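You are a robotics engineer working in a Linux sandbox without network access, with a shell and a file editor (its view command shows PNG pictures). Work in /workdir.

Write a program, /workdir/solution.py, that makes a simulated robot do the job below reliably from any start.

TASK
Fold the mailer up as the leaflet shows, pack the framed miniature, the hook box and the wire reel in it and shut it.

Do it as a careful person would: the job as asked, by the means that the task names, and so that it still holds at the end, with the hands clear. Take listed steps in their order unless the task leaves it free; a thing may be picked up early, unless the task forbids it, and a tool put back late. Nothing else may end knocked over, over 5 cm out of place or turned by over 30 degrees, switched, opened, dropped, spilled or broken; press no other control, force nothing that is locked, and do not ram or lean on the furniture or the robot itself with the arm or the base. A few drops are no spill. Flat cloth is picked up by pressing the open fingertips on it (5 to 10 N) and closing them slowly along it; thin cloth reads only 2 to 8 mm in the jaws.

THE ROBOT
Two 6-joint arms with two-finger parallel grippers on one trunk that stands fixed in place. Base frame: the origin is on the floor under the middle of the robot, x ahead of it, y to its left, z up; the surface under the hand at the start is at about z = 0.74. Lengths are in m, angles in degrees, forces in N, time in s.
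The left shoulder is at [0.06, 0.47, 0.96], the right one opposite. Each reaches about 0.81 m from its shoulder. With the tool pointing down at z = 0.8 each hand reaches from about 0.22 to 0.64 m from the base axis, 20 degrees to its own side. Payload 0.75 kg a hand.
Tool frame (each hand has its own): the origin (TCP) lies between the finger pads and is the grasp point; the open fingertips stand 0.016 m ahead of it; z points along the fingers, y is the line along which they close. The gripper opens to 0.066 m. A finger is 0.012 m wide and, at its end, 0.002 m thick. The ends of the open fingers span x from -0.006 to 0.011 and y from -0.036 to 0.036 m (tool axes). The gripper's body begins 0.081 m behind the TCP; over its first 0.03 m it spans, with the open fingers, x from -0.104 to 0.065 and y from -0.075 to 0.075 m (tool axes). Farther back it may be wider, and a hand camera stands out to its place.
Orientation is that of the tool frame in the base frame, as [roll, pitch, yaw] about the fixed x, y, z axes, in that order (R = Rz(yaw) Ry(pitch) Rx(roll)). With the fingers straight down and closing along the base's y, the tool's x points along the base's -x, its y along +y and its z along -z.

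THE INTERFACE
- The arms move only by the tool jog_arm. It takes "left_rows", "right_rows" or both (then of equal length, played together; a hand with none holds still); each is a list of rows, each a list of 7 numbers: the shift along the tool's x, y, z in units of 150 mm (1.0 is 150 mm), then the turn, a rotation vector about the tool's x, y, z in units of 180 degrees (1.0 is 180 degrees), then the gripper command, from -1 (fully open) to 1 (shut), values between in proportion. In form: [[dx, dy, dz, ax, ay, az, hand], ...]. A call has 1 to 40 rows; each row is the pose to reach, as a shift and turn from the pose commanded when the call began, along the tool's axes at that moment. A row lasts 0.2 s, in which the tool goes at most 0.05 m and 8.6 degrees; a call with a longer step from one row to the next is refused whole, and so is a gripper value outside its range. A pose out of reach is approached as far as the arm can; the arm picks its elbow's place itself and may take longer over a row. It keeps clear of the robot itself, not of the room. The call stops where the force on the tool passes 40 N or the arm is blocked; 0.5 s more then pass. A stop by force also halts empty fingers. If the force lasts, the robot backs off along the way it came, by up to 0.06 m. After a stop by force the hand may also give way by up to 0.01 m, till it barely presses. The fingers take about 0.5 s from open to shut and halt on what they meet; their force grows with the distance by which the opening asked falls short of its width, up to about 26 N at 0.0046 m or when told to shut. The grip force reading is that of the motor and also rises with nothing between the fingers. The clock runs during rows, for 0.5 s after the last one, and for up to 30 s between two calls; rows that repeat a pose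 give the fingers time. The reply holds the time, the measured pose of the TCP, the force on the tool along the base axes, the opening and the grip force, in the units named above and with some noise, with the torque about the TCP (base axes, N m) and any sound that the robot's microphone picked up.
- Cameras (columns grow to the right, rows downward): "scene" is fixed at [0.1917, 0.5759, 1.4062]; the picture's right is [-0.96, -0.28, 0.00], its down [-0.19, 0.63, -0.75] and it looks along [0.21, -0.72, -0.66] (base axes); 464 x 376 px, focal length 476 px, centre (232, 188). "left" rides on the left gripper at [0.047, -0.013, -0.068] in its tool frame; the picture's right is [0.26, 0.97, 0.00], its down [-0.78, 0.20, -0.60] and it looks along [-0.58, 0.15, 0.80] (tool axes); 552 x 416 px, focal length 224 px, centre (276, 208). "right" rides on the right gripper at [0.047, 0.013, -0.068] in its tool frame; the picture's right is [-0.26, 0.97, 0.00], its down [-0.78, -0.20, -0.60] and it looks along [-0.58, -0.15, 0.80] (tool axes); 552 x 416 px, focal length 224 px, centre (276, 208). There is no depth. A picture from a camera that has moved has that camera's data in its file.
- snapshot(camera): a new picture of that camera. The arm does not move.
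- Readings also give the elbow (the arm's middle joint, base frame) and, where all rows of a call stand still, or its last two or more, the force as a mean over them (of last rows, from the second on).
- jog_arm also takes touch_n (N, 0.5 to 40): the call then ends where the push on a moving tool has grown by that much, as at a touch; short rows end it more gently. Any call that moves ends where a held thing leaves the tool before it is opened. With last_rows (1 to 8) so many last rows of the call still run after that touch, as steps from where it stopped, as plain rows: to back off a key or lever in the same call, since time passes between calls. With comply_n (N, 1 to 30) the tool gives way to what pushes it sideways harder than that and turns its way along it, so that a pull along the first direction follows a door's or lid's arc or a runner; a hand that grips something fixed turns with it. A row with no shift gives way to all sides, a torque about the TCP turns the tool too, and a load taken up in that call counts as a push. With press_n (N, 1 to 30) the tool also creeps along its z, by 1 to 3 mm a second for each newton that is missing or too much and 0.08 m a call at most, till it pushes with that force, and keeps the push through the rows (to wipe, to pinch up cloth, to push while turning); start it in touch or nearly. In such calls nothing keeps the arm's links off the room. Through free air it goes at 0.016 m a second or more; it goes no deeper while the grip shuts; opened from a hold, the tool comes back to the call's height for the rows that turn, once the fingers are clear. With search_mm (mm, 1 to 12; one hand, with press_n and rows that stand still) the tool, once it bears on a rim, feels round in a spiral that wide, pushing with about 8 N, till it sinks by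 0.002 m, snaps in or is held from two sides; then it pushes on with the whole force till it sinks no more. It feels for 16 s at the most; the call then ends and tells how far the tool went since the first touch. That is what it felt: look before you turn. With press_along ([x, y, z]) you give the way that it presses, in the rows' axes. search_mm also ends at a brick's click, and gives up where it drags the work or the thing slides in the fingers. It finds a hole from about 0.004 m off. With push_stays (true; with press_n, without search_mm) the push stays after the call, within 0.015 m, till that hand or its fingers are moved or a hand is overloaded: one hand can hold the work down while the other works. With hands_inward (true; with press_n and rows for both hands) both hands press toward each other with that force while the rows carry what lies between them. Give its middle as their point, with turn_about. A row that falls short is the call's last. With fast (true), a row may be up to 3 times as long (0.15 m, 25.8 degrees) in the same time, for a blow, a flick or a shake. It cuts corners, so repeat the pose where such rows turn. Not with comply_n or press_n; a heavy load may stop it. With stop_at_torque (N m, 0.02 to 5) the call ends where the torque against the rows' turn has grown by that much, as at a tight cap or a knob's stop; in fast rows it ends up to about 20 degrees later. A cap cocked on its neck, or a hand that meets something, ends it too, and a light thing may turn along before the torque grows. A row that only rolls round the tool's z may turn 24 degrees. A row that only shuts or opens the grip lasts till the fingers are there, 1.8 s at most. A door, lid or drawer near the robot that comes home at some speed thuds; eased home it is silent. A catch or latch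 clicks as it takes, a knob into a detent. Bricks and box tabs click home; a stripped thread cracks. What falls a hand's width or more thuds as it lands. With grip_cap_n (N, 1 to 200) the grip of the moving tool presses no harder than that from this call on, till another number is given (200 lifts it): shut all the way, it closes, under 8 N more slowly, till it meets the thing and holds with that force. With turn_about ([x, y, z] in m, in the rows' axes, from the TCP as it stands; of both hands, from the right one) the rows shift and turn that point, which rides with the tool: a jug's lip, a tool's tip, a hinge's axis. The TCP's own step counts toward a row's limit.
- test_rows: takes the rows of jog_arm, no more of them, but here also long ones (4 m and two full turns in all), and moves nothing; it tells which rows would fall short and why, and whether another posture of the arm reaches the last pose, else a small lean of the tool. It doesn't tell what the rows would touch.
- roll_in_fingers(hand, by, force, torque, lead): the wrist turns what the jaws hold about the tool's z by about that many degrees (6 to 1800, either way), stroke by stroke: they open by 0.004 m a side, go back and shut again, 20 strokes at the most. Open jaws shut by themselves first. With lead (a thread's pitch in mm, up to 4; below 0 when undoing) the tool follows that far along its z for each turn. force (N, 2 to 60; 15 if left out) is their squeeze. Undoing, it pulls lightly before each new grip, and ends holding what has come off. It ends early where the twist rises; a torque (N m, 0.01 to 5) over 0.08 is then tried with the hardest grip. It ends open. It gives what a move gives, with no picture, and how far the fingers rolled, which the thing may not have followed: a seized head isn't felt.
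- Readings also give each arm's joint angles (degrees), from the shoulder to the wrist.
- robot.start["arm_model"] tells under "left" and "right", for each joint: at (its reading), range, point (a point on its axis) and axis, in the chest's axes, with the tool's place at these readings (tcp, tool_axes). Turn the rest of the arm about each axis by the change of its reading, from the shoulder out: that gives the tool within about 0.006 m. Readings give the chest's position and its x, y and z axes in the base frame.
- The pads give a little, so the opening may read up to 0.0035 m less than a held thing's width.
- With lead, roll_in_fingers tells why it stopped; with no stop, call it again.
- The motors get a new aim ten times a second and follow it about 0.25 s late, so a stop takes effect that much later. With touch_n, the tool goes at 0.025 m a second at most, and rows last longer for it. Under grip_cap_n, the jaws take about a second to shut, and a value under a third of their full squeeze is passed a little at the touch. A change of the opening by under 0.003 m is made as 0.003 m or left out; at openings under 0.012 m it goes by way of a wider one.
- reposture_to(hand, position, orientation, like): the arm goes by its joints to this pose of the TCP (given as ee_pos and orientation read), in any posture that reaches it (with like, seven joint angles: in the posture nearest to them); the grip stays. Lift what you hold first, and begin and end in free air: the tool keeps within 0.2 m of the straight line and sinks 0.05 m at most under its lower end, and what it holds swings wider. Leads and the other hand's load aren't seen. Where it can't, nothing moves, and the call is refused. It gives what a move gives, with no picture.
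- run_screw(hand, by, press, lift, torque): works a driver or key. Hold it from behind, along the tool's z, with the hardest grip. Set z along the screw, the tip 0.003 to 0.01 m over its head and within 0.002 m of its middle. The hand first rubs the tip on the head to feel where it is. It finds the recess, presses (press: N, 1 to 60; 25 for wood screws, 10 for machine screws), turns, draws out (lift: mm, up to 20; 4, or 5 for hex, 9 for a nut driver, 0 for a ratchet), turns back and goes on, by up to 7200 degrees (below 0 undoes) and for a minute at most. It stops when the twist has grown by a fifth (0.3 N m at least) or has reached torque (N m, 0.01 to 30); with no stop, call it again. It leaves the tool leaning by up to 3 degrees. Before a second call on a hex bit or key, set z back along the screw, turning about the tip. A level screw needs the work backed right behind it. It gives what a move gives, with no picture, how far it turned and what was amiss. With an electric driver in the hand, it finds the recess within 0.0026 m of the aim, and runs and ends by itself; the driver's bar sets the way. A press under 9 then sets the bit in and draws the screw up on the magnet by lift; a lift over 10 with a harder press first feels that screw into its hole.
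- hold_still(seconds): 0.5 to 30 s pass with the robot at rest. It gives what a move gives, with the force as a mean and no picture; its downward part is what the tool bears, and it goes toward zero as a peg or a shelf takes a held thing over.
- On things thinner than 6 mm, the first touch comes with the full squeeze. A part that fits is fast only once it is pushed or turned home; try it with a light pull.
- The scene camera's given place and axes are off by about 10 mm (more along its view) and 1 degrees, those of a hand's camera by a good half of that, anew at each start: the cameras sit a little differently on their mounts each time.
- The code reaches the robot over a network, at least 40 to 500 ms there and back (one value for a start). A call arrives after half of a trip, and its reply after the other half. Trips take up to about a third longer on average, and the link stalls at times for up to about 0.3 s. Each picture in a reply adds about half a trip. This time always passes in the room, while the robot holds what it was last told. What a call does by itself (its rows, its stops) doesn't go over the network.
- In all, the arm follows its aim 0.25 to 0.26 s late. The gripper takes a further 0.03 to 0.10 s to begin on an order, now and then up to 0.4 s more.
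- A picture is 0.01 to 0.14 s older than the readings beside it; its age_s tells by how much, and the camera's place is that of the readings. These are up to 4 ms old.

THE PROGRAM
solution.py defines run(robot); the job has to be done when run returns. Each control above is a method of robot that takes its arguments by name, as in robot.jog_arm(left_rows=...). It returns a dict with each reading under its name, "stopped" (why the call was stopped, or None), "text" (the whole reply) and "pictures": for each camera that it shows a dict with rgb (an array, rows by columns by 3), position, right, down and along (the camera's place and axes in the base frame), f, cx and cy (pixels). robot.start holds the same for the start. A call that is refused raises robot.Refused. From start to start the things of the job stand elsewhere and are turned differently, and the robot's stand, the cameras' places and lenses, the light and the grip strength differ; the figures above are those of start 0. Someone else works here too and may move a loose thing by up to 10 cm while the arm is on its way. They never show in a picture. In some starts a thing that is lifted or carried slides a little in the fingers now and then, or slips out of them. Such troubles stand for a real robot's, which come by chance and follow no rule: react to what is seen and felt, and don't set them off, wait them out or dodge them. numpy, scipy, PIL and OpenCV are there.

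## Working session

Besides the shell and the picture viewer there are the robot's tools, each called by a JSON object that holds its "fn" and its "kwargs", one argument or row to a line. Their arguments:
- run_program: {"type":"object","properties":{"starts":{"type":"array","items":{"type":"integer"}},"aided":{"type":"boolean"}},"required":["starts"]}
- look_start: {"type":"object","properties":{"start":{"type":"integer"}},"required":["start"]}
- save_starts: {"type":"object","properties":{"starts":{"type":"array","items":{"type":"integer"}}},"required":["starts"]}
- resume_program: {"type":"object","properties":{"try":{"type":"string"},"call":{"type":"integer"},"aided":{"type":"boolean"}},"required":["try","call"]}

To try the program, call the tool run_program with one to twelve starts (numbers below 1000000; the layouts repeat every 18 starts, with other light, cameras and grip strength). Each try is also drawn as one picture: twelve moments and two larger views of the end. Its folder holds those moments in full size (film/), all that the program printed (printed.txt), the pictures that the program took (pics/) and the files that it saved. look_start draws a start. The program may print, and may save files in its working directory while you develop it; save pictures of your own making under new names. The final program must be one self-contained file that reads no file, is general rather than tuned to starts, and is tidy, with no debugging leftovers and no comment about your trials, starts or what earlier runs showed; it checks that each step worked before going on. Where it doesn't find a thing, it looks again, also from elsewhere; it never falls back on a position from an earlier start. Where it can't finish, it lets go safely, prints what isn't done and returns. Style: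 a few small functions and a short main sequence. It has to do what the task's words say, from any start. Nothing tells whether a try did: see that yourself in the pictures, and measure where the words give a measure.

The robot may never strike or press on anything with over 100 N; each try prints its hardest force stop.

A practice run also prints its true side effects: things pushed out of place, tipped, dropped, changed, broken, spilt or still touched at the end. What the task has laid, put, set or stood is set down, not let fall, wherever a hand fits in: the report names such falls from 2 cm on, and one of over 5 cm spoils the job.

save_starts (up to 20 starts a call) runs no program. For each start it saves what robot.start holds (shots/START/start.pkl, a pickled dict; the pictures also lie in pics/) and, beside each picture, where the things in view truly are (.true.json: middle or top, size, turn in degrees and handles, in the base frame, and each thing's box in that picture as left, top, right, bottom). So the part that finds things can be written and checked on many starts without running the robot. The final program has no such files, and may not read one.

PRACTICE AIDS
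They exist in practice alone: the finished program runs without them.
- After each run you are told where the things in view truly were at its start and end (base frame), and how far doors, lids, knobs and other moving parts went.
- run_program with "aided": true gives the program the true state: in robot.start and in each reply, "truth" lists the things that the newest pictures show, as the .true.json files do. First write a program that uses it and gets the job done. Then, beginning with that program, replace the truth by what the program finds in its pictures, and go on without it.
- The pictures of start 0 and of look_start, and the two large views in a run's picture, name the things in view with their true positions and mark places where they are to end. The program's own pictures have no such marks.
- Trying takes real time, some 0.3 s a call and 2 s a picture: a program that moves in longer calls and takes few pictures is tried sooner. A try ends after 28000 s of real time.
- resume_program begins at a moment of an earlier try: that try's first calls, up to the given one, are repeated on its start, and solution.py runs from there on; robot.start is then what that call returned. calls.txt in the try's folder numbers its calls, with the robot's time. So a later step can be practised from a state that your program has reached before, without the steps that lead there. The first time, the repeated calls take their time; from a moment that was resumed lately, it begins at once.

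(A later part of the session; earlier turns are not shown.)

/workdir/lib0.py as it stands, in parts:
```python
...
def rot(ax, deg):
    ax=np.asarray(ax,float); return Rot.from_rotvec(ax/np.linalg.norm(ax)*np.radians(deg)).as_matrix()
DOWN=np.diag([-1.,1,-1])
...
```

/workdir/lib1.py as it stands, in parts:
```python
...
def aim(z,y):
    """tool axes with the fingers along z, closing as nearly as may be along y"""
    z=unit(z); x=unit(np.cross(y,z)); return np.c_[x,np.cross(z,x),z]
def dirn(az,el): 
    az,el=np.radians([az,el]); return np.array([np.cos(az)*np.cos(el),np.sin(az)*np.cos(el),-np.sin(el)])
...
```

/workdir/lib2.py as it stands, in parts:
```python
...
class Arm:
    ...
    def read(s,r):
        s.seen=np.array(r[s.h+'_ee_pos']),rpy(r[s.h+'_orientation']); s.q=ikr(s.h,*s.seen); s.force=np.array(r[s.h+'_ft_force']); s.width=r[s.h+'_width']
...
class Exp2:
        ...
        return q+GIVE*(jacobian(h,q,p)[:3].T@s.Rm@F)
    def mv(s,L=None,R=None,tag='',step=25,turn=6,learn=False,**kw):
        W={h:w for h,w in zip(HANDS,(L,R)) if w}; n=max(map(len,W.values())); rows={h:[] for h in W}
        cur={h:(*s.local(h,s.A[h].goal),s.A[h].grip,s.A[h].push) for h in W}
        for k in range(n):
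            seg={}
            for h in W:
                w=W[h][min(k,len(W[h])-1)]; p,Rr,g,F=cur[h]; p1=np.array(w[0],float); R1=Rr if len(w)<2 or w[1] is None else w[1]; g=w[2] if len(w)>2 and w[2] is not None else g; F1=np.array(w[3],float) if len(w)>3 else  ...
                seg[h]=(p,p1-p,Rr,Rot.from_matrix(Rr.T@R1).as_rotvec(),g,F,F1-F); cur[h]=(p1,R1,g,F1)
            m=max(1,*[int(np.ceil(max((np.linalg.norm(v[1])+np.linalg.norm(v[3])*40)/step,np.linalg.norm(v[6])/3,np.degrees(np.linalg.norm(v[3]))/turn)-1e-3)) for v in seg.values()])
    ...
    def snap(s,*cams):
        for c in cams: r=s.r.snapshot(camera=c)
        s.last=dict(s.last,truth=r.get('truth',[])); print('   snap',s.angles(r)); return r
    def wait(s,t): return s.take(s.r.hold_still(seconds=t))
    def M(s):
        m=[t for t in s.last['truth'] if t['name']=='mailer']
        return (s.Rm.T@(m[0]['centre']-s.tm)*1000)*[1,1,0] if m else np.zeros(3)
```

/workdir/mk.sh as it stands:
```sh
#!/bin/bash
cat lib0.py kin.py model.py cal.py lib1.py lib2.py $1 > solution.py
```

```bash
cd /workdir && cat > e9.py <<'E'
def pol(r,a): return r*np.cos(np.radians(a)),r*np.sin(np.radians(a))
def run(robot):
    b=Exp2(robot,2,(0.348,-0.009,4.0))
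    b.snap('scene')
    HL=aim(dirn(-80,50),Y)
    b.mv(L=[((0,60,120),HL,1),((0,50,15),HL)])
    b.mv(L=[((0,50,3),HL),((0,50,3),HL,1,(0,0,-25))],step=5,tag='hold')
    y=-112; first=True
    for el,ramp,F,step in ((90,0,5,2),(90,0,10,2),(90,10,5,2),(90,10,10,2),(90,10,5,20),(90,-8,6,4),(70,5,10,2),(70,5,10,20),(60,0,8,20),(90,25,8,4)):
        R=rot(Y,ramp)@aim(dirn(90,el),X); b.tip['right']=np.array([0.003 if el==90 else -0.002,0.033,0.016]); m=b.M()
        if first: b.mv(R=[((119,y,120),R,-1)]); first=False
        b.mv(R=[(m+(118,y,25),R),(m+(118,y,8),R)])
        b.mv(R=[(m+(118,y,0),R),(m+(118,y,0),R,-1,(0,0,-3)),(m+(114,y,0),R,-1,(-F,0,-3))],step=3,tag=f'{el,ramp,F,step} push')
        x,z=pol(60,15); fx,fz=pol(-F,5)
        b.mv(R=[(m+(54+x,y,z),R,-1,(fx,0,fz))],step=step,tag=f'   up')
        b.mv(R=[(m+(122,y,25),R)],step=10)
    b.snap('scene')
E
./mk.sh e9.py
```

```text
(no output)
```

{"fn": "run_program", "kwargs": {
  "starts": [2],
  "aided": true
}}

```text
start 2: the program ran to its end; ended at 89 s after 47 calls; force stops 1, the hardest at 40 N; side effects: mailer is still touched; picture: runs/018_start2/film.png
truly, at the start (base frame, m): mailer middle [0.348, -0.009, 0.741], turned -86.0 degrees; framed miniature middle [0.528, 0.241, 0.748], turned 60.0 degrees; mailer inside top [0.352, -0.008, 0.743], turned -86.0 degrees; hook box middle [0.414, -0.351, 0.748], turned -44.0 degrees; wire reel middle [0.52, -0.318, 0.748], turned -110.0 degrees; mailer right inner wall middle [0.363, -0.212, 0.741], turned to 0.0 degrees (shut 90.0, open 0.0); mailer right wall top middle [0.36, -0.178, 0.741], turned to 0.0 degrees (shut 90.0, open 0.0); mailer right outer wall middle [0.358, -0.143, 0.741], turned to -0.0 degrees (shut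 90.0, open 0.0); mailer right back ear middle [0.441, -0.126, 0.741], turned to 0.0 degrees (shut 90.0, open 0.0); mailer right front ear middle [0.273, -0.138, 0.741], turned to -0.0 degrees (shut 90.0, open 0.0); mailer left outer wall middle [0.339, 0.126, 0.741], turned to -0.0 degrees (shut 90.0, open 0.0); mailer left back ear middle [0.423, 0.121, 0.741], turned to 0.0 degrees (shut 90.0, open 0.0); mailer right lid wing middle [0.525, -0.112, 0.741], turned to 0.0 degrees (shut 90.0, open 0.0); mailer left wall top middle [0.336, 0.161, 0.741], turned to 0.0 degrees (shut 90.0, open 0.0); mailer back wall middle [0.434, -0.003, 0.741], turned to -0.0 degrees (shut 90.0, open 0.0); mailer left front ear middle [0.255, 0.109, 0.741], turned to -0.0 degrees (shut 90.0, open 0.0)
truly, at the end (base frame, m): mailer middle [0.315, 0.011, 0.742], turned -101.0 degrees; framed miniature middle [0.528, 0.241, 0.748], turned 60.0 degrees; mailer inside top [0.319, 0.01, 0.743], turned -101.0 degrees; hook box middle [0.414, -0.351, 0.748], turned -44.0 degrees; wire reel middle [0.52, -0.318, 0.748], turned -110.0 degrees; mailer right lid wing middle [0.461, -0.133, 0.742], turned to 0.1 degrees (shut 90.0, open 0.0); mailer back wall middle [0.399, -0.005, 0.741], turned to -0.0 degrees (shut 90.0, open 0.0); mailer right back ear middle [0.375, -0.126, 0.742], turned to 0.1 degrees (shut 90.0, open 0.0); mailer left outer wall middle [0.34, 0.144, 0.742], turned to 0.0 degrees (shut 90.0, open 0.0); mailer left back ear middle [0.42, 0.117, 0.742], turned to 0.0 degrees (shut 90.0, open 0.0); mailer lid middle [0.482, -0.02, 0.741], turned to 0.0 degrees (shut 90.0, open 0.0); mailer front wall middle [0.231, 0.027, 0.742], turned to 0.2 degrees (shut 90.0, open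 0.0); mailer left wall top middle [0.346, 0.178, 0.742], turned to -0.0 degrees (shut 90.0, open 0.0); mailer left front ear middle [0.255, 0.148, 0.742], turned to 0.0 degrees (shut 90.0, open 0.0); mailer right outer wall middle [0.29, -0.122, 0.742], turned to 0.0 degrees (shut 90.0, open 0.0); mailer tuck flap middle [0.56, -0.035, 0.742], turned to 0.0 degrees (shut 90.0, open 0.0)
truly, parts that move: mailer right inner wall turns from 90 (shut) to 0 (open) degrees: 0 at the start, 0 to 0 on the way, 0 at the end; mailer right wall top turns from 90 (shut) to 0 (open) degrees: 0 at the start, 0 to 0 on the way, 0 at the end; mailer right outer wall turns from 90 (shut) to 0 (open) degrees: -0 at the start, -0 to -0 on the way, 0 at the end; mailer right back ear turns from 90 (shut) to 0 (open) degrees: 0 at the start, 0 to 0.1 on the way, 0.1 at the end; mailer right front ear turns from 90 (shut) to 0 (open) degrees: -0 at the start, -0 to -0 on the way, -0 at the end; mailer left outer wall turns from 90 (shut) to 0 (open) degrees: -0 at the start, -0 to 0.2 on the way, 0 at the end; mailer left back ear turns from 90 (shut) to 0 (open) degrees: 0 at the start, 0 to 0 on the way, 0 at the end; mailer right lid wing turns from 90 (shut) to 0 (open) degrees: 0 at the start, 0 to 0.1 on the way, 0.1 at the end
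   snap  M[0,0,1] 0 t0
STOP stopped in row 12 (left hand): the force on the tool passed its limit at 40 N (the readings are from after the stop); the commanded pose is now the measured one
hold L[0.1,49.7,4.3] e[0,0,0] F[2,-1,0] w0  M[0,0,1] 0 t0
(90, 0, 5, 2) push R[110.9,-112.1,2.1] e[-3,0,2] F[7,3,0] w66  M[-1,1,2] -1 t0
   up R[101.6,-108.6,12.5] e[-10,3,-3] F[3,2,-3] w66  M[-5,1,1] -3 t0
(90, 0, 10, 2) push R[97.1,-107.1,0.9] e[-12,3,1] F[7,2,2] w66  M[-10,5,2] -5 t0
   up R[85.9,-101.2,9.7] e[-21,9,-6] F[4,3,-3] w66  M[-15,6,1] -7 t0
(90, 10, 5, 2) push R[98.6,-105.3,3.4] e[-1,1,3] F[7,3,1] w66  M[-15,7,2] -7 t0
   up R[87.0,-102.0,13.5] e[-10,4,-2] F[3,3,-3] w66  M[-15,7,1] -7 t0
(90, 10, 10, 2) push R[90.1,-101.4,3.3] e[-9,4,3] F[7,1,4] w66  M[-17,9,1] -8 t0
   up R[76.1,-93.6,10.9] e[-21,11,-5] F[5,4,-3] w66  M[-17,9,2] -8 t0
(90, 10, 5, 20) push R[94.7,-101.6,3.3] e[-2,1,3] F[7,4,1] w66  M[-18,9,2] -9 t0
   up R[85.2,-96.4,14.7] e[-9,6,-1] F[5,4,-3] w66  M[-18,10,1] -9 t0
(90, -8, 6, 4) push R[100.3,-100.9,12.6] e[5,1,13] F[7,2,8] w65  M[-18,11,2] -9 t0
   up R[81.7,-95.5,12.8] e[-12,6,-3] F[5,5,-2] w66  M[-21,13,1] -11 t0
(70, 5, 10, 2) push R[82.5,-96.4,3.2] e[-10,3,3] F[6,0,3] w66  M[-24,15,1] -12 t0
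   up R[68.7,-90.5,9.3] e[-22,9,-6] F[4,2,-4] w66  M[-25,16,2] -12 t0
(70, 5, 10, 20) push R[80.4,-92.9,2.9] e[-9,3,3] F[7,1,3] w66  M[-27,17,1] -13 t0
   up R[64.3,-85.6,9.8] e[-23,11,-6] F[4,3,-4] w66  M[-27,18,1] -13 t0
(60, 0, 8, 20) push R[80.9,-91.3,3.1] e[-6,3,3] F[7,1,3] w66  M[-30,20,1] -14 t0
   up R[66.9,-83.5,11.6] e[-18,11,-4] F[3,3,-3] w66  M[-31,21,1] -14 t0
(90, 25, 8, 4) push R[77.0,-86.8,3.9] e[-6,4,4] F[9,4,0] w66  M[-32,22,1] -14 t0
   up R[65.3,-79.1,15.0] e[-16,12,0] F[8,6,-3] w66  M[-32,22,2] -15 t0
   snap  M[-32,22,2] -15 t0
```

```bash
cd /workdir && sed -i 's/(0,0,-25)/(0,0,-18)/' e9.py && sed -i 's/((90,0,5,2),(90,0,10,2),(90,10,5,2),(90,10,10,2),(90,10,5,20),(90,-8,6,4),(70,5,10,2),(70,5,10,20),(60,0,8,20),(90,25,8,4))/((90,0,5,2),(90,10,5,2),(90,10,5,20),(90,10,9,4),(70,5,9,20),(90,25,8,4))/' e9.py && ./mk.sh e9.py
```

```text
(no output)
```

{"fn": "run_program", "kwargs": {
  "starts": [2],
  "aided": true
}}

```text
start 2: the program ran to its end; ended at 56 s after 31 calls; force stops 0; side effects: mailer is still touched; picture: runs/019_start2/film.png
truly, at the start (base frame, m): mailer middle [0.348, -0.009, 0.741], turned -86.0 degrees; framed miniature middle [0.528, 0.241, 0.748], turned 60.0 degrees; mailer inside top [0.352, -0.008, 0.743], turned -86.0 degrees; hook box middle [0.414, -0.351, 0.748], turned -44.0 degrees; wire reel middle [0.52, -0.318, 0.748], turned -110.0 degrees; mailer right inner wall middle [0.363, -0.212, 0.741], turned to 0.0 degrees (shut 90.0, open 0.0); mailer right wall top middle [0.36, -0.178, 0.741], turned to 0.0 degrees (shut 90.0, open 0.0); mailer right outer wall middle [0.358, -0.143, 0.741], turned to -0.0 degrees (shut 90.0, open 0.0); mailer right back ear middle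 [0.441, -0.126, 0.741], turned to 0.0 degrees (shut 90.0, open 0.0); mailer right front ear middle [0.273, -0.138, 0.741], turned to -0.0 degrees (shut 90.0, open 0.0); mailer left outer wall middle [0.339, 0.126, 0.741], turned to -0.0 degrees (shut 90.0, open 0.0); mailer left back ear middle [0.423, 0.121, 0.741], turned to 0.0 degrees (shut 90.0, open 0.0); mailer right lid wing middle [0.525, -0.112, 0.741], turned to 0.0 degrees (shut 90.0, open 0.0); mailer left wall top middle [0.336, 0.161, 0.741], turned to 0.0 degrees (shut 90.0, open 0.0); mailer back wall middle [0.434, -0.003, 0.741], turned to -0.0 degrees (shut 90.0, open 0.0); mailer left front ear middle [0.255, 0.109, 0.741], turned to -0.0 degrees (shut 90.0, open 0.0)
truly, at the end (base frame, m): mailer middle [0.34, -0.009, 0.741], turned -90.0 degrees; framed miniature middle [0.528, 0.241, 0.748], turned 60.0 degrees; mailer inside top [0.344, -0.009, 0.743], turned -90.0 degrees; hook box middle [0.414, -0.351, 0.748], turned -44.0 degrees; wire reel middle [0.52, -0.318, 0.748], turned -110.0 degrees; mailer right back ear middle [0.423, -0.133, 0.742], turned to 0.4 degrees (shut 90.0, open 0.0); mailer left outer wall middle [0.341, 0.126, 0.742], turned to 0.3 degrees (shut 90.0, open 0.0); mailer right lid wing middle [0.508, -0.125, 0.742], turned to -0.0 degrees (shut 90.0, open 0.0); mailer back wall middle [0.425, -0.009, 0.741], turned to 0.0 degrees (shut 90.0, open 0.0); mailer front wall middle [0.254, -0.008, 0.742], turned to 0.2 degrees (shut 90.0, open 0.0); mailer left back ear middle [0.425, 0.114, 0.742], turned to 0.0 degrees (shut 90.0, open 0.0); mailer left front ear middle [0.257, 0.116, 0.742], turned to 0.0 degrees (shut 90.0, open 0.0); mailer left wall top middle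 [0.341, 0.161, 0.742], turned to -0.0 degrees (shut 90.0, open 0.0); mailer right outer wall middle [0.339, -0.144, 0.742], turned to 0.1 degrees (shut 90.0, open 0.0); mailer lid middle [0.509, -0.01, 0.742], turned to 0.0 degrees (shut 90.0, open 0.0); mailer right wall top middle [0.338, -0.179, 0.742], turned to -0.0 degrees (shut 90.0, open 0.0)
truly, parts that move: mailer right inner wall turns from 90 (shut) to 0 (open) degrees: 0 at the start, 0 to 0 on the way, 0 at the end; mailer right wall top turns from 90 (shut) to 0 (open) degrees: 0 at the start, 0 to 0 on the way, -0 at the end; mailer right outer wall turns from 90 (shut) to 0 (open) degrees: -0 at the start, -0 to 0.3 on the way, 0.1 at the end; mailer right back ear turns from 90 (shut) to 0 (open) degrees: 0 at the start, 0 to 1 on the way, 0.4 at the end; mailer right front ear turns from 90 (shut) to 0 (open) degrees: -0 at the start, -0 to -0 on the way, -0 at the end; mailer left outer wall turns from 90 (shut) to 0 (open) degrees: -0 at the start, -0 to 0.4 on the way, 0.3 at the end; mailer left back ear turns from 90 (shut) to 0 (open) degrees: 0 at the start, 0 to 0 on the way, 0 at the end; mailer right lid wing turns from 90 (shut) to 0 (open) degrees: 0 at the start, 0 to 0.1 on the way, -0 at the end
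   snap  M[0,0,1] 0 t0
hold L[-1.1,49.0,3.2] e[-1,-1,0] F[2,-4,18] w0  M[0,1,1] 0 t0
(90, 0, 5, 2) push R[113.3,-112.7,2.0] e[-1,-2,2] F[8,3,1] w66  M[0,1,1] 0 t0
   up R[98.7,-107.7,8.5] e[-13,3,-7] F[4,2,-3] w66  M[-1,1,1] 0 t0
(90, 10, 5, 2) push R[111.0,-112.2,0.0] e[-2,-1,0] F[9,3,0] w66  M[-1,1,1] 0 t0
   up R[98.0,-105.6,10.2] e[-13,5,-5] F[6,4,-3] w66 bearR=1 M[-3,1,1] -2 t0
(90, 10, 5, 20) push R[108.2,-110.6,0.2] e[-3,0,0] F[6,2,2] w66 bearR=1 M[-3,1,1] -2 t0
   up R[98.6,-105.7,10.3] e[-10,5,-5] F[7,4,-2] w66 bearR=1 M[-4,1,1] -2 t0
(90, 10, 9, 4) push R[104.3,-109.8,0.2] e[-6,1,0] F[12,5,1] w66 bearR=1 M[-5,1,1] -2 t0
   up R[99.1,-112.5,6.7] e[-9,-2,-9] F[10,3,-5] w66 back=5 M[-7,0,1] -4 t0
(70, 5, 9, 20) push R[100.0,-110.7,0.9] e[-7,1,1] F[7,1,3] w66  M[-8,1,1] -4 t0
   up R[83.2,-102.5,6.3] e[-22,9,-9] F[4,4,-2] w66  M[-8,1,1] -4 t0
(90, 25, 8, 4) push R[91.0,-98.3,4.7] e[-15,13,5] F[-2,-2,1] w66  M[-8,1,1] -4 t0
   up R[86.1,-100.8,10.3] e[-18,11,-5] F[8,7,-3] w66  M[-8,1,1] -4 t0
   snap  M[-8,1,1] -4 t0
```

```bash
cd /workdir && cat >> lib2.py <<'E'
def pol(r,a): return r*np.cos(np.radians(a)),r*np.sin(np.radians(a))
def V(*a): return np.array(a,float)
def gripcmd(w): return float(np.clip(1-2*w/66,-1,1))
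E
cat > e9.py <<'E'
def run(robot):
    b=Exp2(robot,2,(0.348,-0.009,4.0))
    b.snap('scene')
    HL=aim(dirn(-80,45),Y)
    b.mv(L=[((0,70,120),HL,1),((0,70,15),HL)])
    b.mv(L=[((0,70,3),HL),((0,70,3),HL,1,(0,0,-17))],step=5,tag='hold')
    R=aim(dirn(90,75),Y); b.tip['right']=np.array([0.003,-0.033,0.016]); x=85; F=7
    b.mv(R=[((x,-154,100),R,-1),((x,-154,8),R)])
    b.mv(R=[((x,-154,0),R),((x,-153,0),R,-1,(0,0,-4)),((x,-148,0),R,-1,(0,F,-4))],step=3,tag='push')
    for a,f in ((8,F),(20,F),(40,3),(60,1)):
        y,z=pol(48,a); b.mv(R=[((x,-100-y,z),R,-1,(0,f,0))],step=4,tag=f'a{a}')
    R=DOWN
    b.mv(R=[((x,-104,30),R)],step=6,tag='up')
    b.tip['right']=np.array([0.003,0,0.008]); R=rot(Y,-35)@DOWN
    b.mv(R=[((100,-71,28),R)],step=6,tag='tilt')
    b.mv(R=[((100,-100,28),R,gripcmd(10))],step=10); b.mv(R=[((100,-100,28),R,1)],tag='pinch')
    b.snap('scene')
    for a in (15,30,50,70,90,105,120):
        x,z=pol(53,a+30); b.mv(R=[((54+x,-100,1.5+z),rot(Y,-35-a/8)@DOWN)],step=5,tag=f'w{a}')
        if a in (50,90): b.snap('scene')
    b.snap('scene','left')
    b.mv(R=[((54+x,-100,1.5+z),None,gripcmd(14))],tag='open'); b.wait(1)
    b.mv(R=[((54+x-40,-100,1.5+z+50),None)],tag='off'); b.snap('scene')
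E
./mk.sh e9.py
```

```text
(no output)
```

{"fn": "run_program", "kwargs": {
  "starts": [2],
  "aided": true
}}

```text
start 2: the program ran to its end; ended at 50 s after 31 calls; force stops 0; side effects: mailer is still touched; picture: runs/020_start2/film.png
truly, at the start (base frame, m): mailer middle [0.348, -0.009, 0.741], turned -86.0 degrees; framed miniature middle [0.528, 0.241, 0.748], turned 60.0 degrees; mailer inside top [0.352, -0.008, 0.743], turned -86.0 degrees; hook box middle [0.414, -0.351, 0.748], turned -44.0 degrees; wire reel middle [0.52, -0.318, 0.748], turned -110.0 degrees; mailer right inner wall middle [0.363, -0.212, 0.741], turned to 0.0 degrees (shut 90.0, open 0.0); mailer right wall top middle [0.36, -0.178, 0.741], turned to 0.0 degrees (shut 90.0, open 0.0); mailer right outer wall middle [0.358, -0.143, 0.741], turned to -0.0 degrees (shut 90.0, open 0.0); mailer right back ear middle [0.441, -0.126, 0.741], turned to 0.0 degrees (shut 90.0, open 0.0); mailer right front ear middle [0.273, -0.138, 0.741], turned to -0.0 degrees (shut 90.0, open 0.0); mailer left outer wall middle [0.339, 0.126, 0.741], turned to -0.0 degrees (shut 90.0, open 0.0); mailer left back ear middle [0.423, 0.121, 0.741], turned to 0.0 degrees (shut 90.0, open 0.0); mailer right lid wing middle [0.525, -0.112, 0.741], turned to 0.0 degrees (shut 90.0, open 0.0); mailer left wall top middle [0.336, 0.161, 0.741], turned to 0.0 degrees (shut 90.0, open 0.0); mailer back wall middle [0.434, -0.003, 0.741], turned to -0.0 degrees (shut 90.0, open 0.0); mailer left front ear middle [0.255, 0.109, 0.741], turned to -0.0 degrees (shut 90.0, open 0.0)
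truly, at the end (base frame, m): mailer middle [0.349, -0.007, 0.741], turned -85.0 degrees; framed miniature middle [0.528, 0.241, 0.748], turned 60.0 degrees; mailer inside top [0.353, -0.007, 0.743], turned -85.0 degrees; hook box middle [0.414, -0.351, 0.748], turned -44.0 degrees; wire reel middle [0.52, -0.318, 0.748], turned -110.0 degrees; mailer left outer wall middle [0.338, 0.127, 0.742], turned to 0.2 degrees (shut 90.0, open 0.0); mailer left back ear middle [0.422, 0.123, 0.742], turned to 0.0 degrees (shut 90.0, open 0.0); mailer left front ear middle [0.255, 0.109, 0.742], turned to 0.0 degrees (shut 90.0, open 0.0); mailer right outer wall middle [0.36, -0.142, 0.742], turned to 0.1 degrees (shut 90.0, open 0.0); mailer right front ear middle [0.275, -0.137, 0.742], turned to -0.0 degrees (shut 90.0, open 0.0); mailer right wall top middle [0.363, -0.176, 0.742], turned to -0.0 degrees (shut 90.0, open 0.0); mailer back wall middle [0.434, 0.0, 0.741], turned to 0.0 degrees (shut 90.0, open 0.0); mailer front wall middle [0.264, -0.014, 0.742], turned to 0.1 degrees (shut 90.0, open 0.0); mailer left inner wall middle [0.332, 0.196, 0.742], turned to -0.0 degrees (shut 90.0, open 0.0); mailer right inner wall middle [0.365, -0.211, 0.742], turned to -0.0 degrees (shut 90.0, open 0.0); mailer right back ear middle [0.443, -0.123, 0.743], turned to 4.4 degrees (shut 90.0, open 0.0)
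truly, parts that move: mailer right inner wall turns from 90 (shut) to 0 (open) degrees: 0 at the start, 0 to 0 on the way, -0 at the end; mailer right wall top turns from 90 (shut) to 0 (open) degrees: 0 at the start, 0 to 0 on the way, -0 at the end; mailer right outer wall turns from 90 (shut) to 0 (open) degrees: -0 at the start, -0 to 0.1 on the way, 0.1 at the end; mailer right back ear turns from 90 (shut) to 0 (open) degrees: 0 at the start, 0 to 20.1 on the way, 4.4 at the end; mailer right front ear turns from 90 (shut) to 0 (open) degrees: -0 at the start, -0 to -0 on the way, -0 at the end; mailer left outer wall turns from 90 (shut) to 0 (open) degrees: -0 at the start, -0 to 0.3 on the way, 0.2 at the end; mailer left back ear turns from 90 (shut) to 0 (open) degrees: 0 at the start, 0 to 0 on the way, 0 at the end; mailer right lid wing turns from 90 (shut) to 0 (open) degrees: 0 at the start, 0 to 0 on the way, -0 at the end
   snap  M[0,0,1] 0 t0
hold L[-0.3,70.6,2.8] e[0,1,0] F[1,-5,16] w0  M[0,1,1] 0 t0
push R[85.3,-148.0,0.3] e[0,0,0] F[-6,-9,8] w66  M[0,1,1] 0 t0
a8 R[87.3,-145.9,8.6] e[2,2,2] F[3,-4,-3] w66 bearR=10 M[1,1,1] 1 t0
a20 R[87.5,-143.3,17.7] e[2,2,1] F[1,-6,-2] w66 bearR=20 M[1,2,1] 1 t0
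a40 R[83.4,-131.0,32.6] e[-2,6,2] F[-1,0,-3] w66 bearR=4 M[1,2,1] 1 t0
a60 R[83.6,-123.7,40.3] e[-1,0,-1] F[-4,-3,1] w66 bearR=4 M[1,2,1] 1 t0
up R[84.7,-105.0,28.9] e[0,-1,-1] F[-6,-5,1] w66 bearR=4 M[1,2,1] 1 t0
tilt R[99.4,-70.9,26.8] e[-1,0,-1] F[1,1,2] w66 bearR=4 M[1,2,1] 1 t0
pinch R[99.2,-99.6,28.1] e[-1,0,0] F[3,4,-4] w0 bearR=4 M[1,2,1] 1 t0
   snap bearR=4 M[1,2,1] 1 t0
w15 R[91.4,-101.1,38.7] e[0,-1,0] F[4,3,-3] w0 bearR=4 M[1,2,1] 1 t0
w30 R[80.9,-101.0,46.9] e[0,-1,0] F[5,3,-2] w0 bearR=4 M[1,2,1] 1 t0
w50 R[63.5,-100.9,53.7] e[0,-1,0] F[3,5,-4] w0 bearR=4 M[1,2,1] 1 t0
   snap bearR=4 M[1,2,1] 1 t0
w70 R[45.4,-101.2,53.8] e[1,-1,0] F[3,4,-3] w0 bearR=4 M[1,2,1] 1 t0
w90 R[27.0,-100.6,46.8] e[-1,-1,-1] F[1,2,2] w0 bearR=4 M[1,2,1] 1 t0
   snap bearR=4 M[1,2,1] 1 t0
w105 R[17.5,-101.7,38.4] e[1,-2,-1] F[1,1,1] w0 bearR=4 M[1,2,1] 1 t0
w120 R[8.1,-101.4,27.4] e[0,-1,-1] F[1,1,2] w0 bearR=4 M[1,2,1] 1 t0
   snap bearR=4 M[1,2,1] 1 t0
open R[7.7,-102.0,26.1] e[0,-2,-2] F[2,2,0] w14 bearR=4 M[1,2,1] 1 t0
off R[-31.9,-99.9,78.3] e[0,0,0] F[1,4,-3] w14 bearR=4 M[1,2,1] 1 t0
   snap bearR=4 M[1,2,1] 1 t0
```

```bash
cd /workdir && python3 - <<'E'
s=open('e9.py').read()
a=s.index("    for a,f in ((8,F)"); e=s.index("    R=DOWN")
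s=s[:a]+"""    for a in (10,25,40):
        y,z=pol(48,a); fy,fz=pol(F,a); b.mv(R=[((x,-100-y,z),R,-1,(0,fy,-fz))],step=4,tag=f'a{a}')
    R2=aim(dirn(90,60),Y)
    b.mv(R=[((x,-100-y-6,z),R),((x,-158,15),R2),((x,-156,1),R2)],step=6,tag='rel')
    b.mv(R=[((x,-138,1),R2)],step=4,tag='under')
    b.mv(R=[((x,-100-pol(36,a)[0],pol(36,a)[1]),R2) for a in (15,30,45,60)],step=6,tag='60')
"""+s[e:]
open('e9.py','w').write(s)
E
./mk.sh e9.py
```

```text
(no output)
```

{"fn": "run_program", "kwargs": {
  "starts": [2],
  "aided": true
}}

```text
start 2: the program ran to its end; ended at 56 s after 33 calls; force stops 0; side effects: mailer is still touched; picture: runs/021_start2/film.png
truly, at the start (base frame, m): mailer middle [0.348, -0.009, 0.741], turned -86.0 degrees; framed miniature middle [0.528, 0.241, 0.748], turned 60.0 degrees; mailer inside top [0.352, -0.008, 0.743], turned -86.0 degrees; hook box middle [0.414, -0.351, 0.748], turned -44.0 degrees; wire reel middle [0.52, -0.318, 0.748], turned -110.0 degrees; mailer right inner wall middle [0.363, -0.212, 0.741], turned to 0.0 degrees (shut 90.0, open 0.0); mailer right wall top middle [0.36, -0.178, 0.741], turned to 0.0 degrees (shut 90.0, open 0.0); mailer right outer wall middle [0.358, -0.143, 0.741], turned to -0.0 degrees (shut 90.0, open 0.0); mailer right back ear middle [0.441, -0.126, 0.741], turned to 0.0 degrees (shut 90.0, open 0.0); mailer right front ear middle [0.273, -0.138, 0.741], turned to -0.0 degrees (shut 90.0, open 0.0); mailer left outer wall middle [0.339, 0.126, 0.741], turned to -0.0 degrees (shut 90.0, open 0.0); mailer left back ear middle [0.423, 0.121, 0.741], turned to 0.0 degrees (shut 90.0, open 0.0); mailer right lid wing middle [0.525, -0.112, 0.741],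 turned to 0.0 degrees (shut 90.0, open 0.0); mailer left wall top middle [0.336, 0.161, 0.741], turned to 0.0 degrees (shut 90.0, open 0.0); mailer back wall middle [0.434, -0.003, 0.741], turned to -0.0 degrees (shut 90.0, open 0.0); mailer left front ear middle [0.255, 0.109, 0.741], turned to -0.0 degrees (shut 90.0, open 0.0)
truly, at the end (base frame, m): mailer middle [0.319, -0.012, 0.741], turned -100.0 degrees; framed miniature middle [0.528, 0.241, 0.748], turned 60.0 degrees; mailer inside top [0.323, -0.013, 0.743], turned -100.0 degrees; hook box middle [0.414, -0.351, 0.748], turned -44.0 degrees; wire reel middle [0.52, -0.318, 0.748], turned -110.0 degrees; mailer left outer wall middle [0.344, 0.121, 0.742], turned to 0.8 degrees (shut 90.0, open 0.0); mailer left wall top middle [0.35, 0.155, 0.742], turned to -0.0 degrees (shut 90.0, open 0.0); mailer right back ear middle [0.381, -0.138, 0.762], turned to 56.7 degrees (shut 90.0, open 0.0); mailer right outer wall middle [0.295, -0.145, 0.742], turned to 0.1 degrees (shut 90.0, open 0.0); mailer left back ear middle [0.424, 0.094, 0.743], turned to 1.4 degrees (shut 90.0, open 0.0); mailer left front ear middle [0.259, 0.125, 0.742], turned to 1.4 degrees (shut 90.0, open 0.0); mailer right wall top middle [0.289, -0.179, 0.742], turned to -0.0 degrees (shut 90.0, open 0.0); mailer back wall middle [0.404, -0.028, 0.742], turned to 1.7 degrees (shut 90.0, open 0.0); mailer front wall middle [0.235, 0.003, 0.742], turned to 0.1 degrees (shut 90.0, open 0.0); mailer left inner wall middle [0.356, 0.189, 0.743], turned to -0.0 degrees (shut 90.0, open 0.0); mailer right inner wall middle [0.282, -0.213, 0.742], turned to -0.0 degrees (shut 90.0, open 0.0)
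truly, parts that move: mailer right inner wall turns from 90 (shut) to 0 (open) degrees: 0 at the start, 0 to 0 on the way, -0 at the end; mailer right wall top turns from 90 (shut) to 0 (open) degrees: 0 at the start, 0 to 0 on the way, -0 at the end; mailer right outer wall turns from 90 (shut) to 0 (open) degrees: -0 at the start, -0 to 0.1 on the way, 0.1 at the end; mailer right back ear turns from 90 (shut) to 0 (open) degrees: 0 at the start, 0 to 105.8 on the way, 56.7 at the end; mailer right front ear turns from 90 (shut) to 0 (open) degrees: -0 at the start, -0 to -0 on the way, -0 at the end; mailer left outer wall turns from 90 (shut) to 0 (open) degrees: -0 at the start, -0 to 4.8 on the way, 0.8 at the end; mailer left back ear turns from 90 (shut) to 0 (open) degrees: 0 at the start, 0 to 4 on the way, 1.4 at the end; mailer right lid wing turns from 90 (shut) to 0 (open) degrees: 0 at the start, 0 to 0.1 on the way, 0.1 at the end
   snap  M[0,0,1] 0 t0
hold L[0.4,70.7,2.8] e[0,1,0] F[3,-6,15] w0  M[0,1,1] 0 t0
push R[85.3,-148.3,0.1] e[0,0,0] F[-5,-10,9] w66  M[-1,1,1] 0 t0
a10 R[85.6,-146.6,8.1] e[1,1,0] F[1,-5,-3] w66 bearR=9 M[-1,1,1] 0 t0
a25 R[85.9,-144.1,17.7] e[1,-1,-3] F[0,-5,-3] w66 bearR=20 M[0,2,1] 0 t0
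a40 R[85.6,-138.9,27.9] e[1,-2,-3] F[1,-5,-2] w66 bearR=33 M[0,2,1] 0 t0
rel R[84.9,-155.9,1.0] e[0,0,0] F[-4,-2,3] w66 bearR=12 M[0,2,1] 0 t0
under R[89.5,-144.3,0.9] e[4,-6,0] F[-4,-4,3] w66 bearR=12 M[0,2,1] 0 t0
60 R[86.3,-121.8,29.6] e[1,-4,-2] F[-1,-2,-4] w66 bearR=53 M[0,2,1] 0 t0
up R[86.0,-107.1,29.7] e[1,-3,0] F[-5,-6,1] w66 bearR=78 M[0,2,1] 0 t0
tilt R[101.2,-73.8,27.2] e[1,-3,-1] F[1,0,3] w66 bearR=77 M[-1,2,1] 0 t0
pinch R[97.6,-97.5,27.3] e[-2,3,-1] F[0,5,0] w2 bearR=89 M[-1,2,1] 0 t0
   snap bearR=89 M[-1,2,1] 0 t0
w15 R[90.4,-101.5,33.2] e[-1,-2,-6] F[5,6,-8] w2 back=2 outerL=2 fearL=1 bearL=1 bearR=88 M[-4,1,4] -2 t1
w30 R[82.5,-105.6,41.2] e[2,-6,-6] F[8,6,-8] w2 back=4 outerL=4 fearL=3 bearL=3 bearR=86 M[-7,-1,7] -4 t3
w50 R[70.0,-110.9,48.9] e[7,-11,-5] F[8,4,-8] w2 back=7 outerL=5 fearL=4 bearL=4 bearR=85 M[-13,-2,10] -6 t5
   snap back=7 outerL=5 fearL=4 bearL=4 bearR=85 M[-13,-2,10] -6 t5
w70 R[57.0,-116.2,50.0] e[12,-16,-4] F[8,3,-6] w2 back=9 outerL=5 fearL=4 bearL=4 bearR=83 M[-18,-3,9] -9 t4
w90 R[42.7,-120.0,44.9] e[15,-20,-2] F[7,-2,-1] w3 back=13 outerL=3 fearL=2 bearL=1 bearR=85 M[-25,-2,6] -12 t2
   snap back=13 outerL=3 fearL=2 bearL=1 bearR=85 M[-25,-2,6] -12 t2
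w105 R[33.1,-121.9,37.7] e[17,-22,-1] F[7,-2,0] w4 back=15 outerL=1 fearL=1 bearL=1 bearR=86 M[-29,-1,2] -14 t0
w120 R[33.0,-121.8,37.4] e[25,-22,9] F[8,-4,10] w4 back=15 outerL=1 fearL=1 bearL=1 bearR=86 M[-29,-1,1] -14 t0
   snap back=15 outerL=1 fearL=1 bearL=1 bearR=86 M[-29,-1,1] -14 t0
open R[9.5,-103.8,28.4] e[1,-4,0] F[1,0,3] w14 back=1 outerL=1 fearL=1 bearL=1 bearR=106 M[-29,-1,1] -14 t0
off R[-31.4,-100.1,77.9] e[0,0,0] F[1,3,-4] w14 back=2 outerL=1 fearL=1 bearL=1 bearR=57 M[-29,-1,1] -14 t0
   snap back=2 outerL=1 fearL=1 bearL=1 bearR=57 M[-29,-1,1] -14 t0
```

```bash
cd /workdir && cat runs/021_start2/calls.txt | head -20 | tr '\n' ';'; python3 - <<'E'
s=open('e9.py').read()
a=s.index("    R=DOWN")
s=s[:a]+"""    def ear(): return [t['now'] for t in b.last['truth'] if t['name']=='mailer right back ear']
    m=b.M(); P=lambda a,r=36:(m+(x,-100-pol(r,a)[0],1.5+pol(r,a)[1]),R2)
    lo=10
    for top,hold in ((60,0),(60,10),(85,0),(85,0),(85,20),(105,0),(120,0),(120,10),(135,0),(150,0),(165,0)):
        b.mv(R=[P(a) for a in np.linspace(lo,top,6)],step=8); a0=ear()
        if hold: b.wait(hold)
        a1=ear(); lo=max(10,top-70)
        b.mv(R=[P(a) for a in np.linspace(top,lo,6)],step=8); a2=ear(); b.wait(4)
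        print(top,hold,a0,a1,a2,ear(),b.M().round())
    b.wait(30); print(ear())
"""
open('e10.py','w').write(s.replace(",tag=",",xtag="))
s=open('lib2.py').read().replace("learn=False,**kw","learn=False,xtag='',**kw"); open('lib2.py','w').write(s)
E
./mk.sh e10.py
```

```text
1 1.0 s reposture_to;2 2.1 s reposture_to;3 2.5 s snapshot;4 6.4 s jog_arm;5 9.1 s jog_arm;6 12.4 s jog_arm;7 15.0 s jog_arm;8 16.5 s jog_arm;9 18.3 s jog_arm;10 20.0 s jog_arm;11 23.3 s jog_arm;12 25.2 s jog_arm;13 27.7 s jog_arm;14 29.9 s jog_arm;15 32.3 s jog_arm;16 33.8 s jog_arm;17 35.2 s jog_arm;18 35.5 s snapshot;19 37.4 s jog_arm;20 39.1 s jog_arm;
```

{"fn": "run_program", "kwargs": {
  "starts": [2],
  "aided": true
}}

```text
start 2: the program ran to its end; ended at 220 s after 50 calls; force stops 0; side effects: mailer is still touched; mailer right back ear is still touched; picture: runs/022_start2/film.png
truly, at the start (base frame, m): mailer middle [0.348, -0.009, 0.741], turned -86.0 degrees; framed miniature middle [0.528, 0.241, 0.748], turned 60.0 degrees; mailer inside top [0.352, -0.008, 0.743], turned -86.0 degrees; hook box middle [0.414, -0.351, 0.748], turned -44.0 degrees; wire reel middle [0.52, -0.318, 0.748], turned -110.0 degrees; mailer right inner wall middle [0.363, -0.212, 0.741], turned to 0.0 degrees (shut 90.0, open 0.0); mailer right wall top middle [0.36, -0.178, 0.741], turned to 0.0 degrees (shut 90.0, open 0.0); mailer right outer wall middle [0.358, -0.143, 0.741], turned to -0.0 degrees (shut 90.0, open 0.0); mailer right back ear middle [0.441, -0.126, 0.741], turned to 0.0 degrees (shut 90.0, open 0.0); mailer right front ear middle [0.273, -0.138, 0.741], turned to -0.0 degrees (shut 90.0, open 0.0); mailer left outer wall middle [0.339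, 0.126, 0.741], turned to -0.0 degrees (shut 90.0, open 0.0); mailer left back ear middle [0.423, 0.121, 0.741], turned to 0.0 degrees (shut 90.0, open 0.0); mailer right lid wing middle [0.525, -0.112, 0.741], turned to 0.0 degrees (shut 90.0, open 0.0); mailer left wall top middle [0.336, 0.161, 0.741], turned to 0.0 degrees (shut 90.0, open 0.0); mailer back wall middle [0.434, -0.003, 0.741], turned to -0.0 degrees (shut 90.0, open 0.0); mailer left front ear middle [0.255, 0.109, 0.741], turned to -0.0 degrees (shut 90.0, open 0.0)
truly, at the end (base frame, m): mailer middle [0.348, -0.007, 0.741], turned -86.0 degrees; framed miniature middle [0.528, 0.241, 0.748], turned 60.0 degrees; mailer inside top [0.352, -0.006, 0.743], turned -86.0 degrees; hook box middle [0.414, -0.351, 0.748], turned -44.0 degrees; wire reel middle [0.52, -0.318, 0.748], turned -110.0 degrees; mailer right back ear middle [0.439, -0.099, 0.765], turned to 90.9 degrees (shut 90.0, open 0.0); mailer left outer wall middle [0.337, 0.128, 0.742], turned to 0.0 degrees (shut 90.0, open 0.0); mailer left wall top middle [0.335, 0.163, 0.742], turned to -0.0 degrees (shut 90.0, open 0.0); mailer left back ear middle [0.422, 0.123, 0.742], turned to 0.0 degrees (shut 90.0, open 0.0); mailer left front ear middle [0.254, 0.11, 0.742], turned to 0.0 degrees (shut 90.0, open 0.0); mailer back wall middle [0.433, 0.0, 0.741], turned to 0.0 degrees (shut 90.0, open 0.0); mailer right lid wing middle [0.526, -0.109, 0.742], turned to -0.0 degrees (shut 90.0, open 0.0); mailer front wall middle [0.263, -0.013, 0.742], turned to 0.1 degrees (shut 90.0, open 0.0); mailer right outer wall middle [0.358, -0.141, 0.742], turned to 0.0 degrees (shut 90.0, open 0.0); mailer left inner wall middle [0.332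, 0.197, 0.742], turned to -0.0 degrees (shut 90.0, open 0.0); mailer lid middle [0.517, 0.006, 0.742], turned to -0.0 degrees (shut 90.0, open 0.0)
truly, parts that move: mailer right inner wall turns from 90 (shut) to 0 (open) degrees: 0 at the start, 0 to 0 on the way, -0 at the end; mailer right wall top turns from 90 (shut) to 0 (open) degrees: 0 at the start, 0 to 0 on the way, -0 at the end; mailer right outer wall turns from 90 (shut) to 0 (open) degrees: -0 at the start, -0 to 0.1 on the way, 0 at the end; mailer right back ear turns from 90 (shut) to 0 (open) degrees: 0 at the start, 0 to 165.8 on the way, 90.9 at the end; mailer right front ear turns from 90 (shut) to 0 (open) degrees: -0 at the start, -0 to -0 on the way, -0 at the end; mailer left outer wall turns from 90 (shut) to 0 (open) degrees: -0 at the start, -0 to -0 on the way, 0 at the end; mailer left back ear turns from 90 (shut) to 0 (open) degrees: 0 at the start, 0 to 0 on the way, 0 at the end; mailer right lid wing turns from 90 (shut) to 0 (open) degrees: 0 at the start, 0 to 0 on the way, -0 at the end
   snap  M[0,0,1] 0 t0
60 0 [56.7] [56.7] [27.3] [27.3] [0. 2. 0.]
60 10 [55.8] [60.4] [33.4] [33.4] [0. 2. 0.]
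85 0 [78.4] [78.4] [38.9] [38.9] [0. 2. 0.]
85 0 [78.2] [78.2] [40.9] [40.9] [0. 2. 0.]
85 20 [77.6] [81.4] [46.7] [46.7] [0. 2. 0.]
105 0 [97.9] [97.9] [51.5] [51.5] [0. 2. 0.]
120 0 [114.6] [114.6] [58.7] [58.7] [0. 2. 0.]
120 10 [113.9] [116.0] [68.2] [68.1] [0. 2. 0.]
135 0 [130.9] [130.9] [72.4] [72.4] [0. 2. 0.]
150 0 [148.6] [148.6] [79.9] [79.6] [0. 2. 0.]
165 0 [165.8] [165.8] [94.0] [93.0] [0. 2. 0.]
[90.9]
```

```bash
cd /workdir && python3 - <<'E'
s=open('e9.py').read()
a=s.index("    R=DOWN")
s=s[:a].replace("(0,70,","(-5,10,").replace("dirn(-80,45)","dirn(-80,50)").replace(",tag=",",xtag=")+"""    R=DOWN
    b.mv(R=[((x,-104,30),R)],step=6)
    b.tip['right']=np.array([0.003,0,0.008]); m=b.M()
    P=lambda a,t:(m+(54+pol(45,a+38)[0],-100,1.5+pol(45,a+38)[1]),rot(Y,t)@DOWN)
    b.mv(R=[(P(0,15)[0]+(0,29,0),P(0,15)[1])],step=6,tag='tilt')
    b.mv(R=[(*P(0,15),gripcmd(10))],step=10); b.mv(R=[(*P(0,15),1)],tag='pinch')
    b.snap('scene')
    for a in (10,25,45,70):
        b.mv(R=[P(a,15-a)],step=5,tag=f'w{a}'); print(b.last['right_ft_torque'])
    b.snap('scene','left')
    b.mv(R=[(P(70,-55)[0],None,gripcmd(14))],tag='open'); b.wait(1)
    b.mv(R=[(P(70,-55)[0]+(-30,0,50),None)],tag='off'); b.snap('scene')
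    # press the lid back down
    b.tip['right']=np.array([0.003,0,0.016]); R=aim(dirn(50,55),Y)
    b.mv(R=[((130,-60,170),R,1)])
    for z in (110,80,50): b.mv(R=[((190,-50,z),R)],step=10,tag='lid'); 
    b.snap('scene')
"""
open('e10.py','w').write(s)
E
./mk.sh e10.py
```

```text
(no output)
```

{"fn": "run_program", "kwargs": {
  "starts": [2],
  "aided": true
}}

```text
start 2: the program ran to its end; ended at 58 s after 33 calls; force stops 0; side effects: mailer is still touched; mailer lid is still touched; picture: runs/023_start2/film.png
truly, at the start (base frame, m): mailer middle [0.348, -0.009, 0.741], turned -86.0 degrees; framed miniature middle [0.528, 0.241, 0.748], turned 60.0 degrees; mailer inside top [0.352, -0.008, 0.743], turned -86.0 degrees; hook box middle [0.414, -0.351, 0.748], turned -44.0 degrees; wire reel middle [0.52, -0.318, 0.748], turned -110.0 degrees; mailer right inner wall middle [0.363, -0.212, 0.741], turned to 0.0 degrees (shut 90.0, open 0.0); mailer right wall top middle [0.36, -0.178, 0.741], turned to 0.0 degrees (shut 90.0, open 0.0); mailer right outer wall middle [0.358, -0.143, 0.741], turned to -0.0 degrees (shut 90.0, open 0.0); mailer right back ear middle [0.441, -0.126, 0.741], turned to 0.0 degrees (shut 90.0, open 0.0); mailer right front ear middle [0.273, -0.138, 0.741], turned to -0.0 degrees (shut 90.0, open 0.0); mailer left outer wall middle [0.339, 0.126, 0.741], turned to -0.0 degrees (shut 90.0, open 0.0); mailer left back ear middle [0.423, 0.121, 0.741], turned to 0.0 degrees (shut 90.0, open 0.0); mailer right lid wing middle [0.525, -0.112, 0.741], turned to 0.0 degrees (shut 90.0, open 0.0); mailer left wall top middle [0.336, 0.161, 0.741], turned to 0.0 degrees (shut 90.0, open 0.0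); mailer back wall middle [0.434, -0.003, 0.741], turned to -0.0 degrees (shut 90.0, open 0.0); mailer left front ear middle [0.255, 0.109, 0.741], turned to -0.0 degrees (shut 90.0, open 0.0)
truly, at the end (base frame, m): mailer middle [0.348, -0.007, 0.741], turned -86.0 degrees; framed miniature middle [0.528, 0.241, 0.748], turned 60.0 degrees; mailer inside top [0.352, -0.007, 0.743], turned -86.0 degrees; hook box middle [0.414, -0.351, 0.748], turned -44.0 degrees; wire reel middle [0.52, -0.318, 0.748], turned -110.0 degrees; mailer right lid wing middle [0.52, -0.11, 0.776], turned to 0.0 degrees (shut 90.0, open 0.0); mailer lid middle [0.511, 0.005, 0.776], turned to -1.2 degrees (shut 90.0, open 0.0); mailer tuck flap middle [0.588, 0.01, 0.8], turned to -0.0 degrees (shut 90.0, open 0.0); mailer front wall middle [0.263, -0.014, 0.742], turned to 0.2 degrees (shut 90.0, open 0.0); mailer back wall middle [0.432, -0.001, 0.751], turned to 18.1 degrees (shut 90.0, open 0.0); mailer left outer wall middle [0.338, 0.127, 0.742], turned to 0.2 degrees (shut 90.0, open 0.0); mailer right back ear middle [0.432, -0.113, 0.771], turned to 61.5 degrees (shut 90.0, open 0.0); mailer left front ear middle [0.255, 0.11, 0.742], turned to 0.0 degrees (shut 90.0, open 0.0); mailer left back ear middle [0.421, 0.122, 0.751], turned to 0.0 degrees (shut 90.0, open 0.0); mailer left wall top middle [0.335, 0.162, 0.742], turned to -0.0 degrees (shut 90.0, open 0.0); mailer right outer wall middle [0.358, -0.142, 0.741], turned to 0.0 degrees (shut 90.0, open 0.0)
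truly, parts that move: mailer right inner wall turns from 90 (shut) to 0 (open) degrees: 0 at the start, 0 to 0 on the way, -0 at the end; mailer right wall top turns from 90 (shut) to 0 (open) degrees: 0 at the start, 0 to 0 on the way, -0 at the end; mailer right outer wall turns from 90 (shut) to 0 (open) degrees: -0 at the start, -0 to -0 on the way, 0 at the end; mailer right back ear turns from 90 (shut) to 0 (open) degrees: 0 at the start, 0 to 89.6 on the way, 61.5 at the end; mailer right front ear turns from 90 (shut) to 0 (open) degrees: -0 at the start, -0 to -0 on the way, 0 at the end; mailer left outer wall turns from 90 (shut) to 0 (open) degrees: -0 at the start, -0 to 0.2 on the way, 0.2 at the end; mailer left back ear turns from 90 (shut) to 0 (open) degrees: 0 at the start, 0 to 0 on the way, 0 at the end; mailer right lid wing turns from 90 (shut) to 0 (open) degrees: 0 at the start, 0 to 0 on the way, 0 at the end
   snap  M[0,0,1] 0 t0
tilt R[89.9,-72.5,27.7] e[0,-2,-2] F[-9,-7,2] w66 bearR=80 M[0,1,1] 0 t0
pinch R[89.2,-97.8,29.1] e[0,1,0] F[7,7,0] w2 bearR=89 M[0,2,1] 0 t0
   snap bearR=89 M[0,2,1] 0 t0
w10 R[84.2,-97.7,34.3] e[0,1,-1] F[8,8,-4] w2 back=10 bearR=90 M[0,2,1] 0 t0
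[0.02, 0.21, 0.12]
w25 R[74.8,-97.6,41.0] e[0,1,-1] F[7,6,-2] w2 back=25 bearR=90 M[0,1,1] 0 t0
[-0.01, 0.28, 0.11]
w45 R[59.8,-97.7,46.0] e[0,1,0] F[5,6,-4] w2 back=44 bearR=90 M[0,1,1] 0 t0
[-0.09, 0.25, 0.09]
w70 R[41.1,-97.8,44.9] e[1,1,1] F[3,3,3] w2 back=68 lid=-3 bearR=89 M[0,2,1] 0 t0
[0.02, 0.32, 0.11]
   snap back=68 lid=-3 bearR=89 M[0,1,1] 0 t0
open R[40.2,-99.5,43.6] e[0,-1,-1] F[1,1,2] w14 back=28 bearR=81 M[0,1,1] 0 t0
off R[10.4,-99.2,93.9] e[0,0,0] F[2,3,-2] w14 back=28 bearR=62 M[0,2,1] 0 t0
   snap back=28 bearR=62 M[0,2,1] 0 t0
lid R[189.3,-50.2,108.0] e[-1,0,-2] F[-7,-3,1] w0 back=28 bearR=62 M[0,2,1] 0 t0
lid R[190.0,-50.6,77.9] e[0,-1,-2] F[0,1,2] w0 back=28 bearR=62 M[0,2,1] 0 t0
lid R[189.9,-50.7,48.1] e[0,-1,-2] F[0,1,2] w0 back=18 lid=-1 bearR=62 M[0,2,1] 0 t0
   snap back=18 lid=-1 bearR=62 M[0,2,1] 0 t0
```

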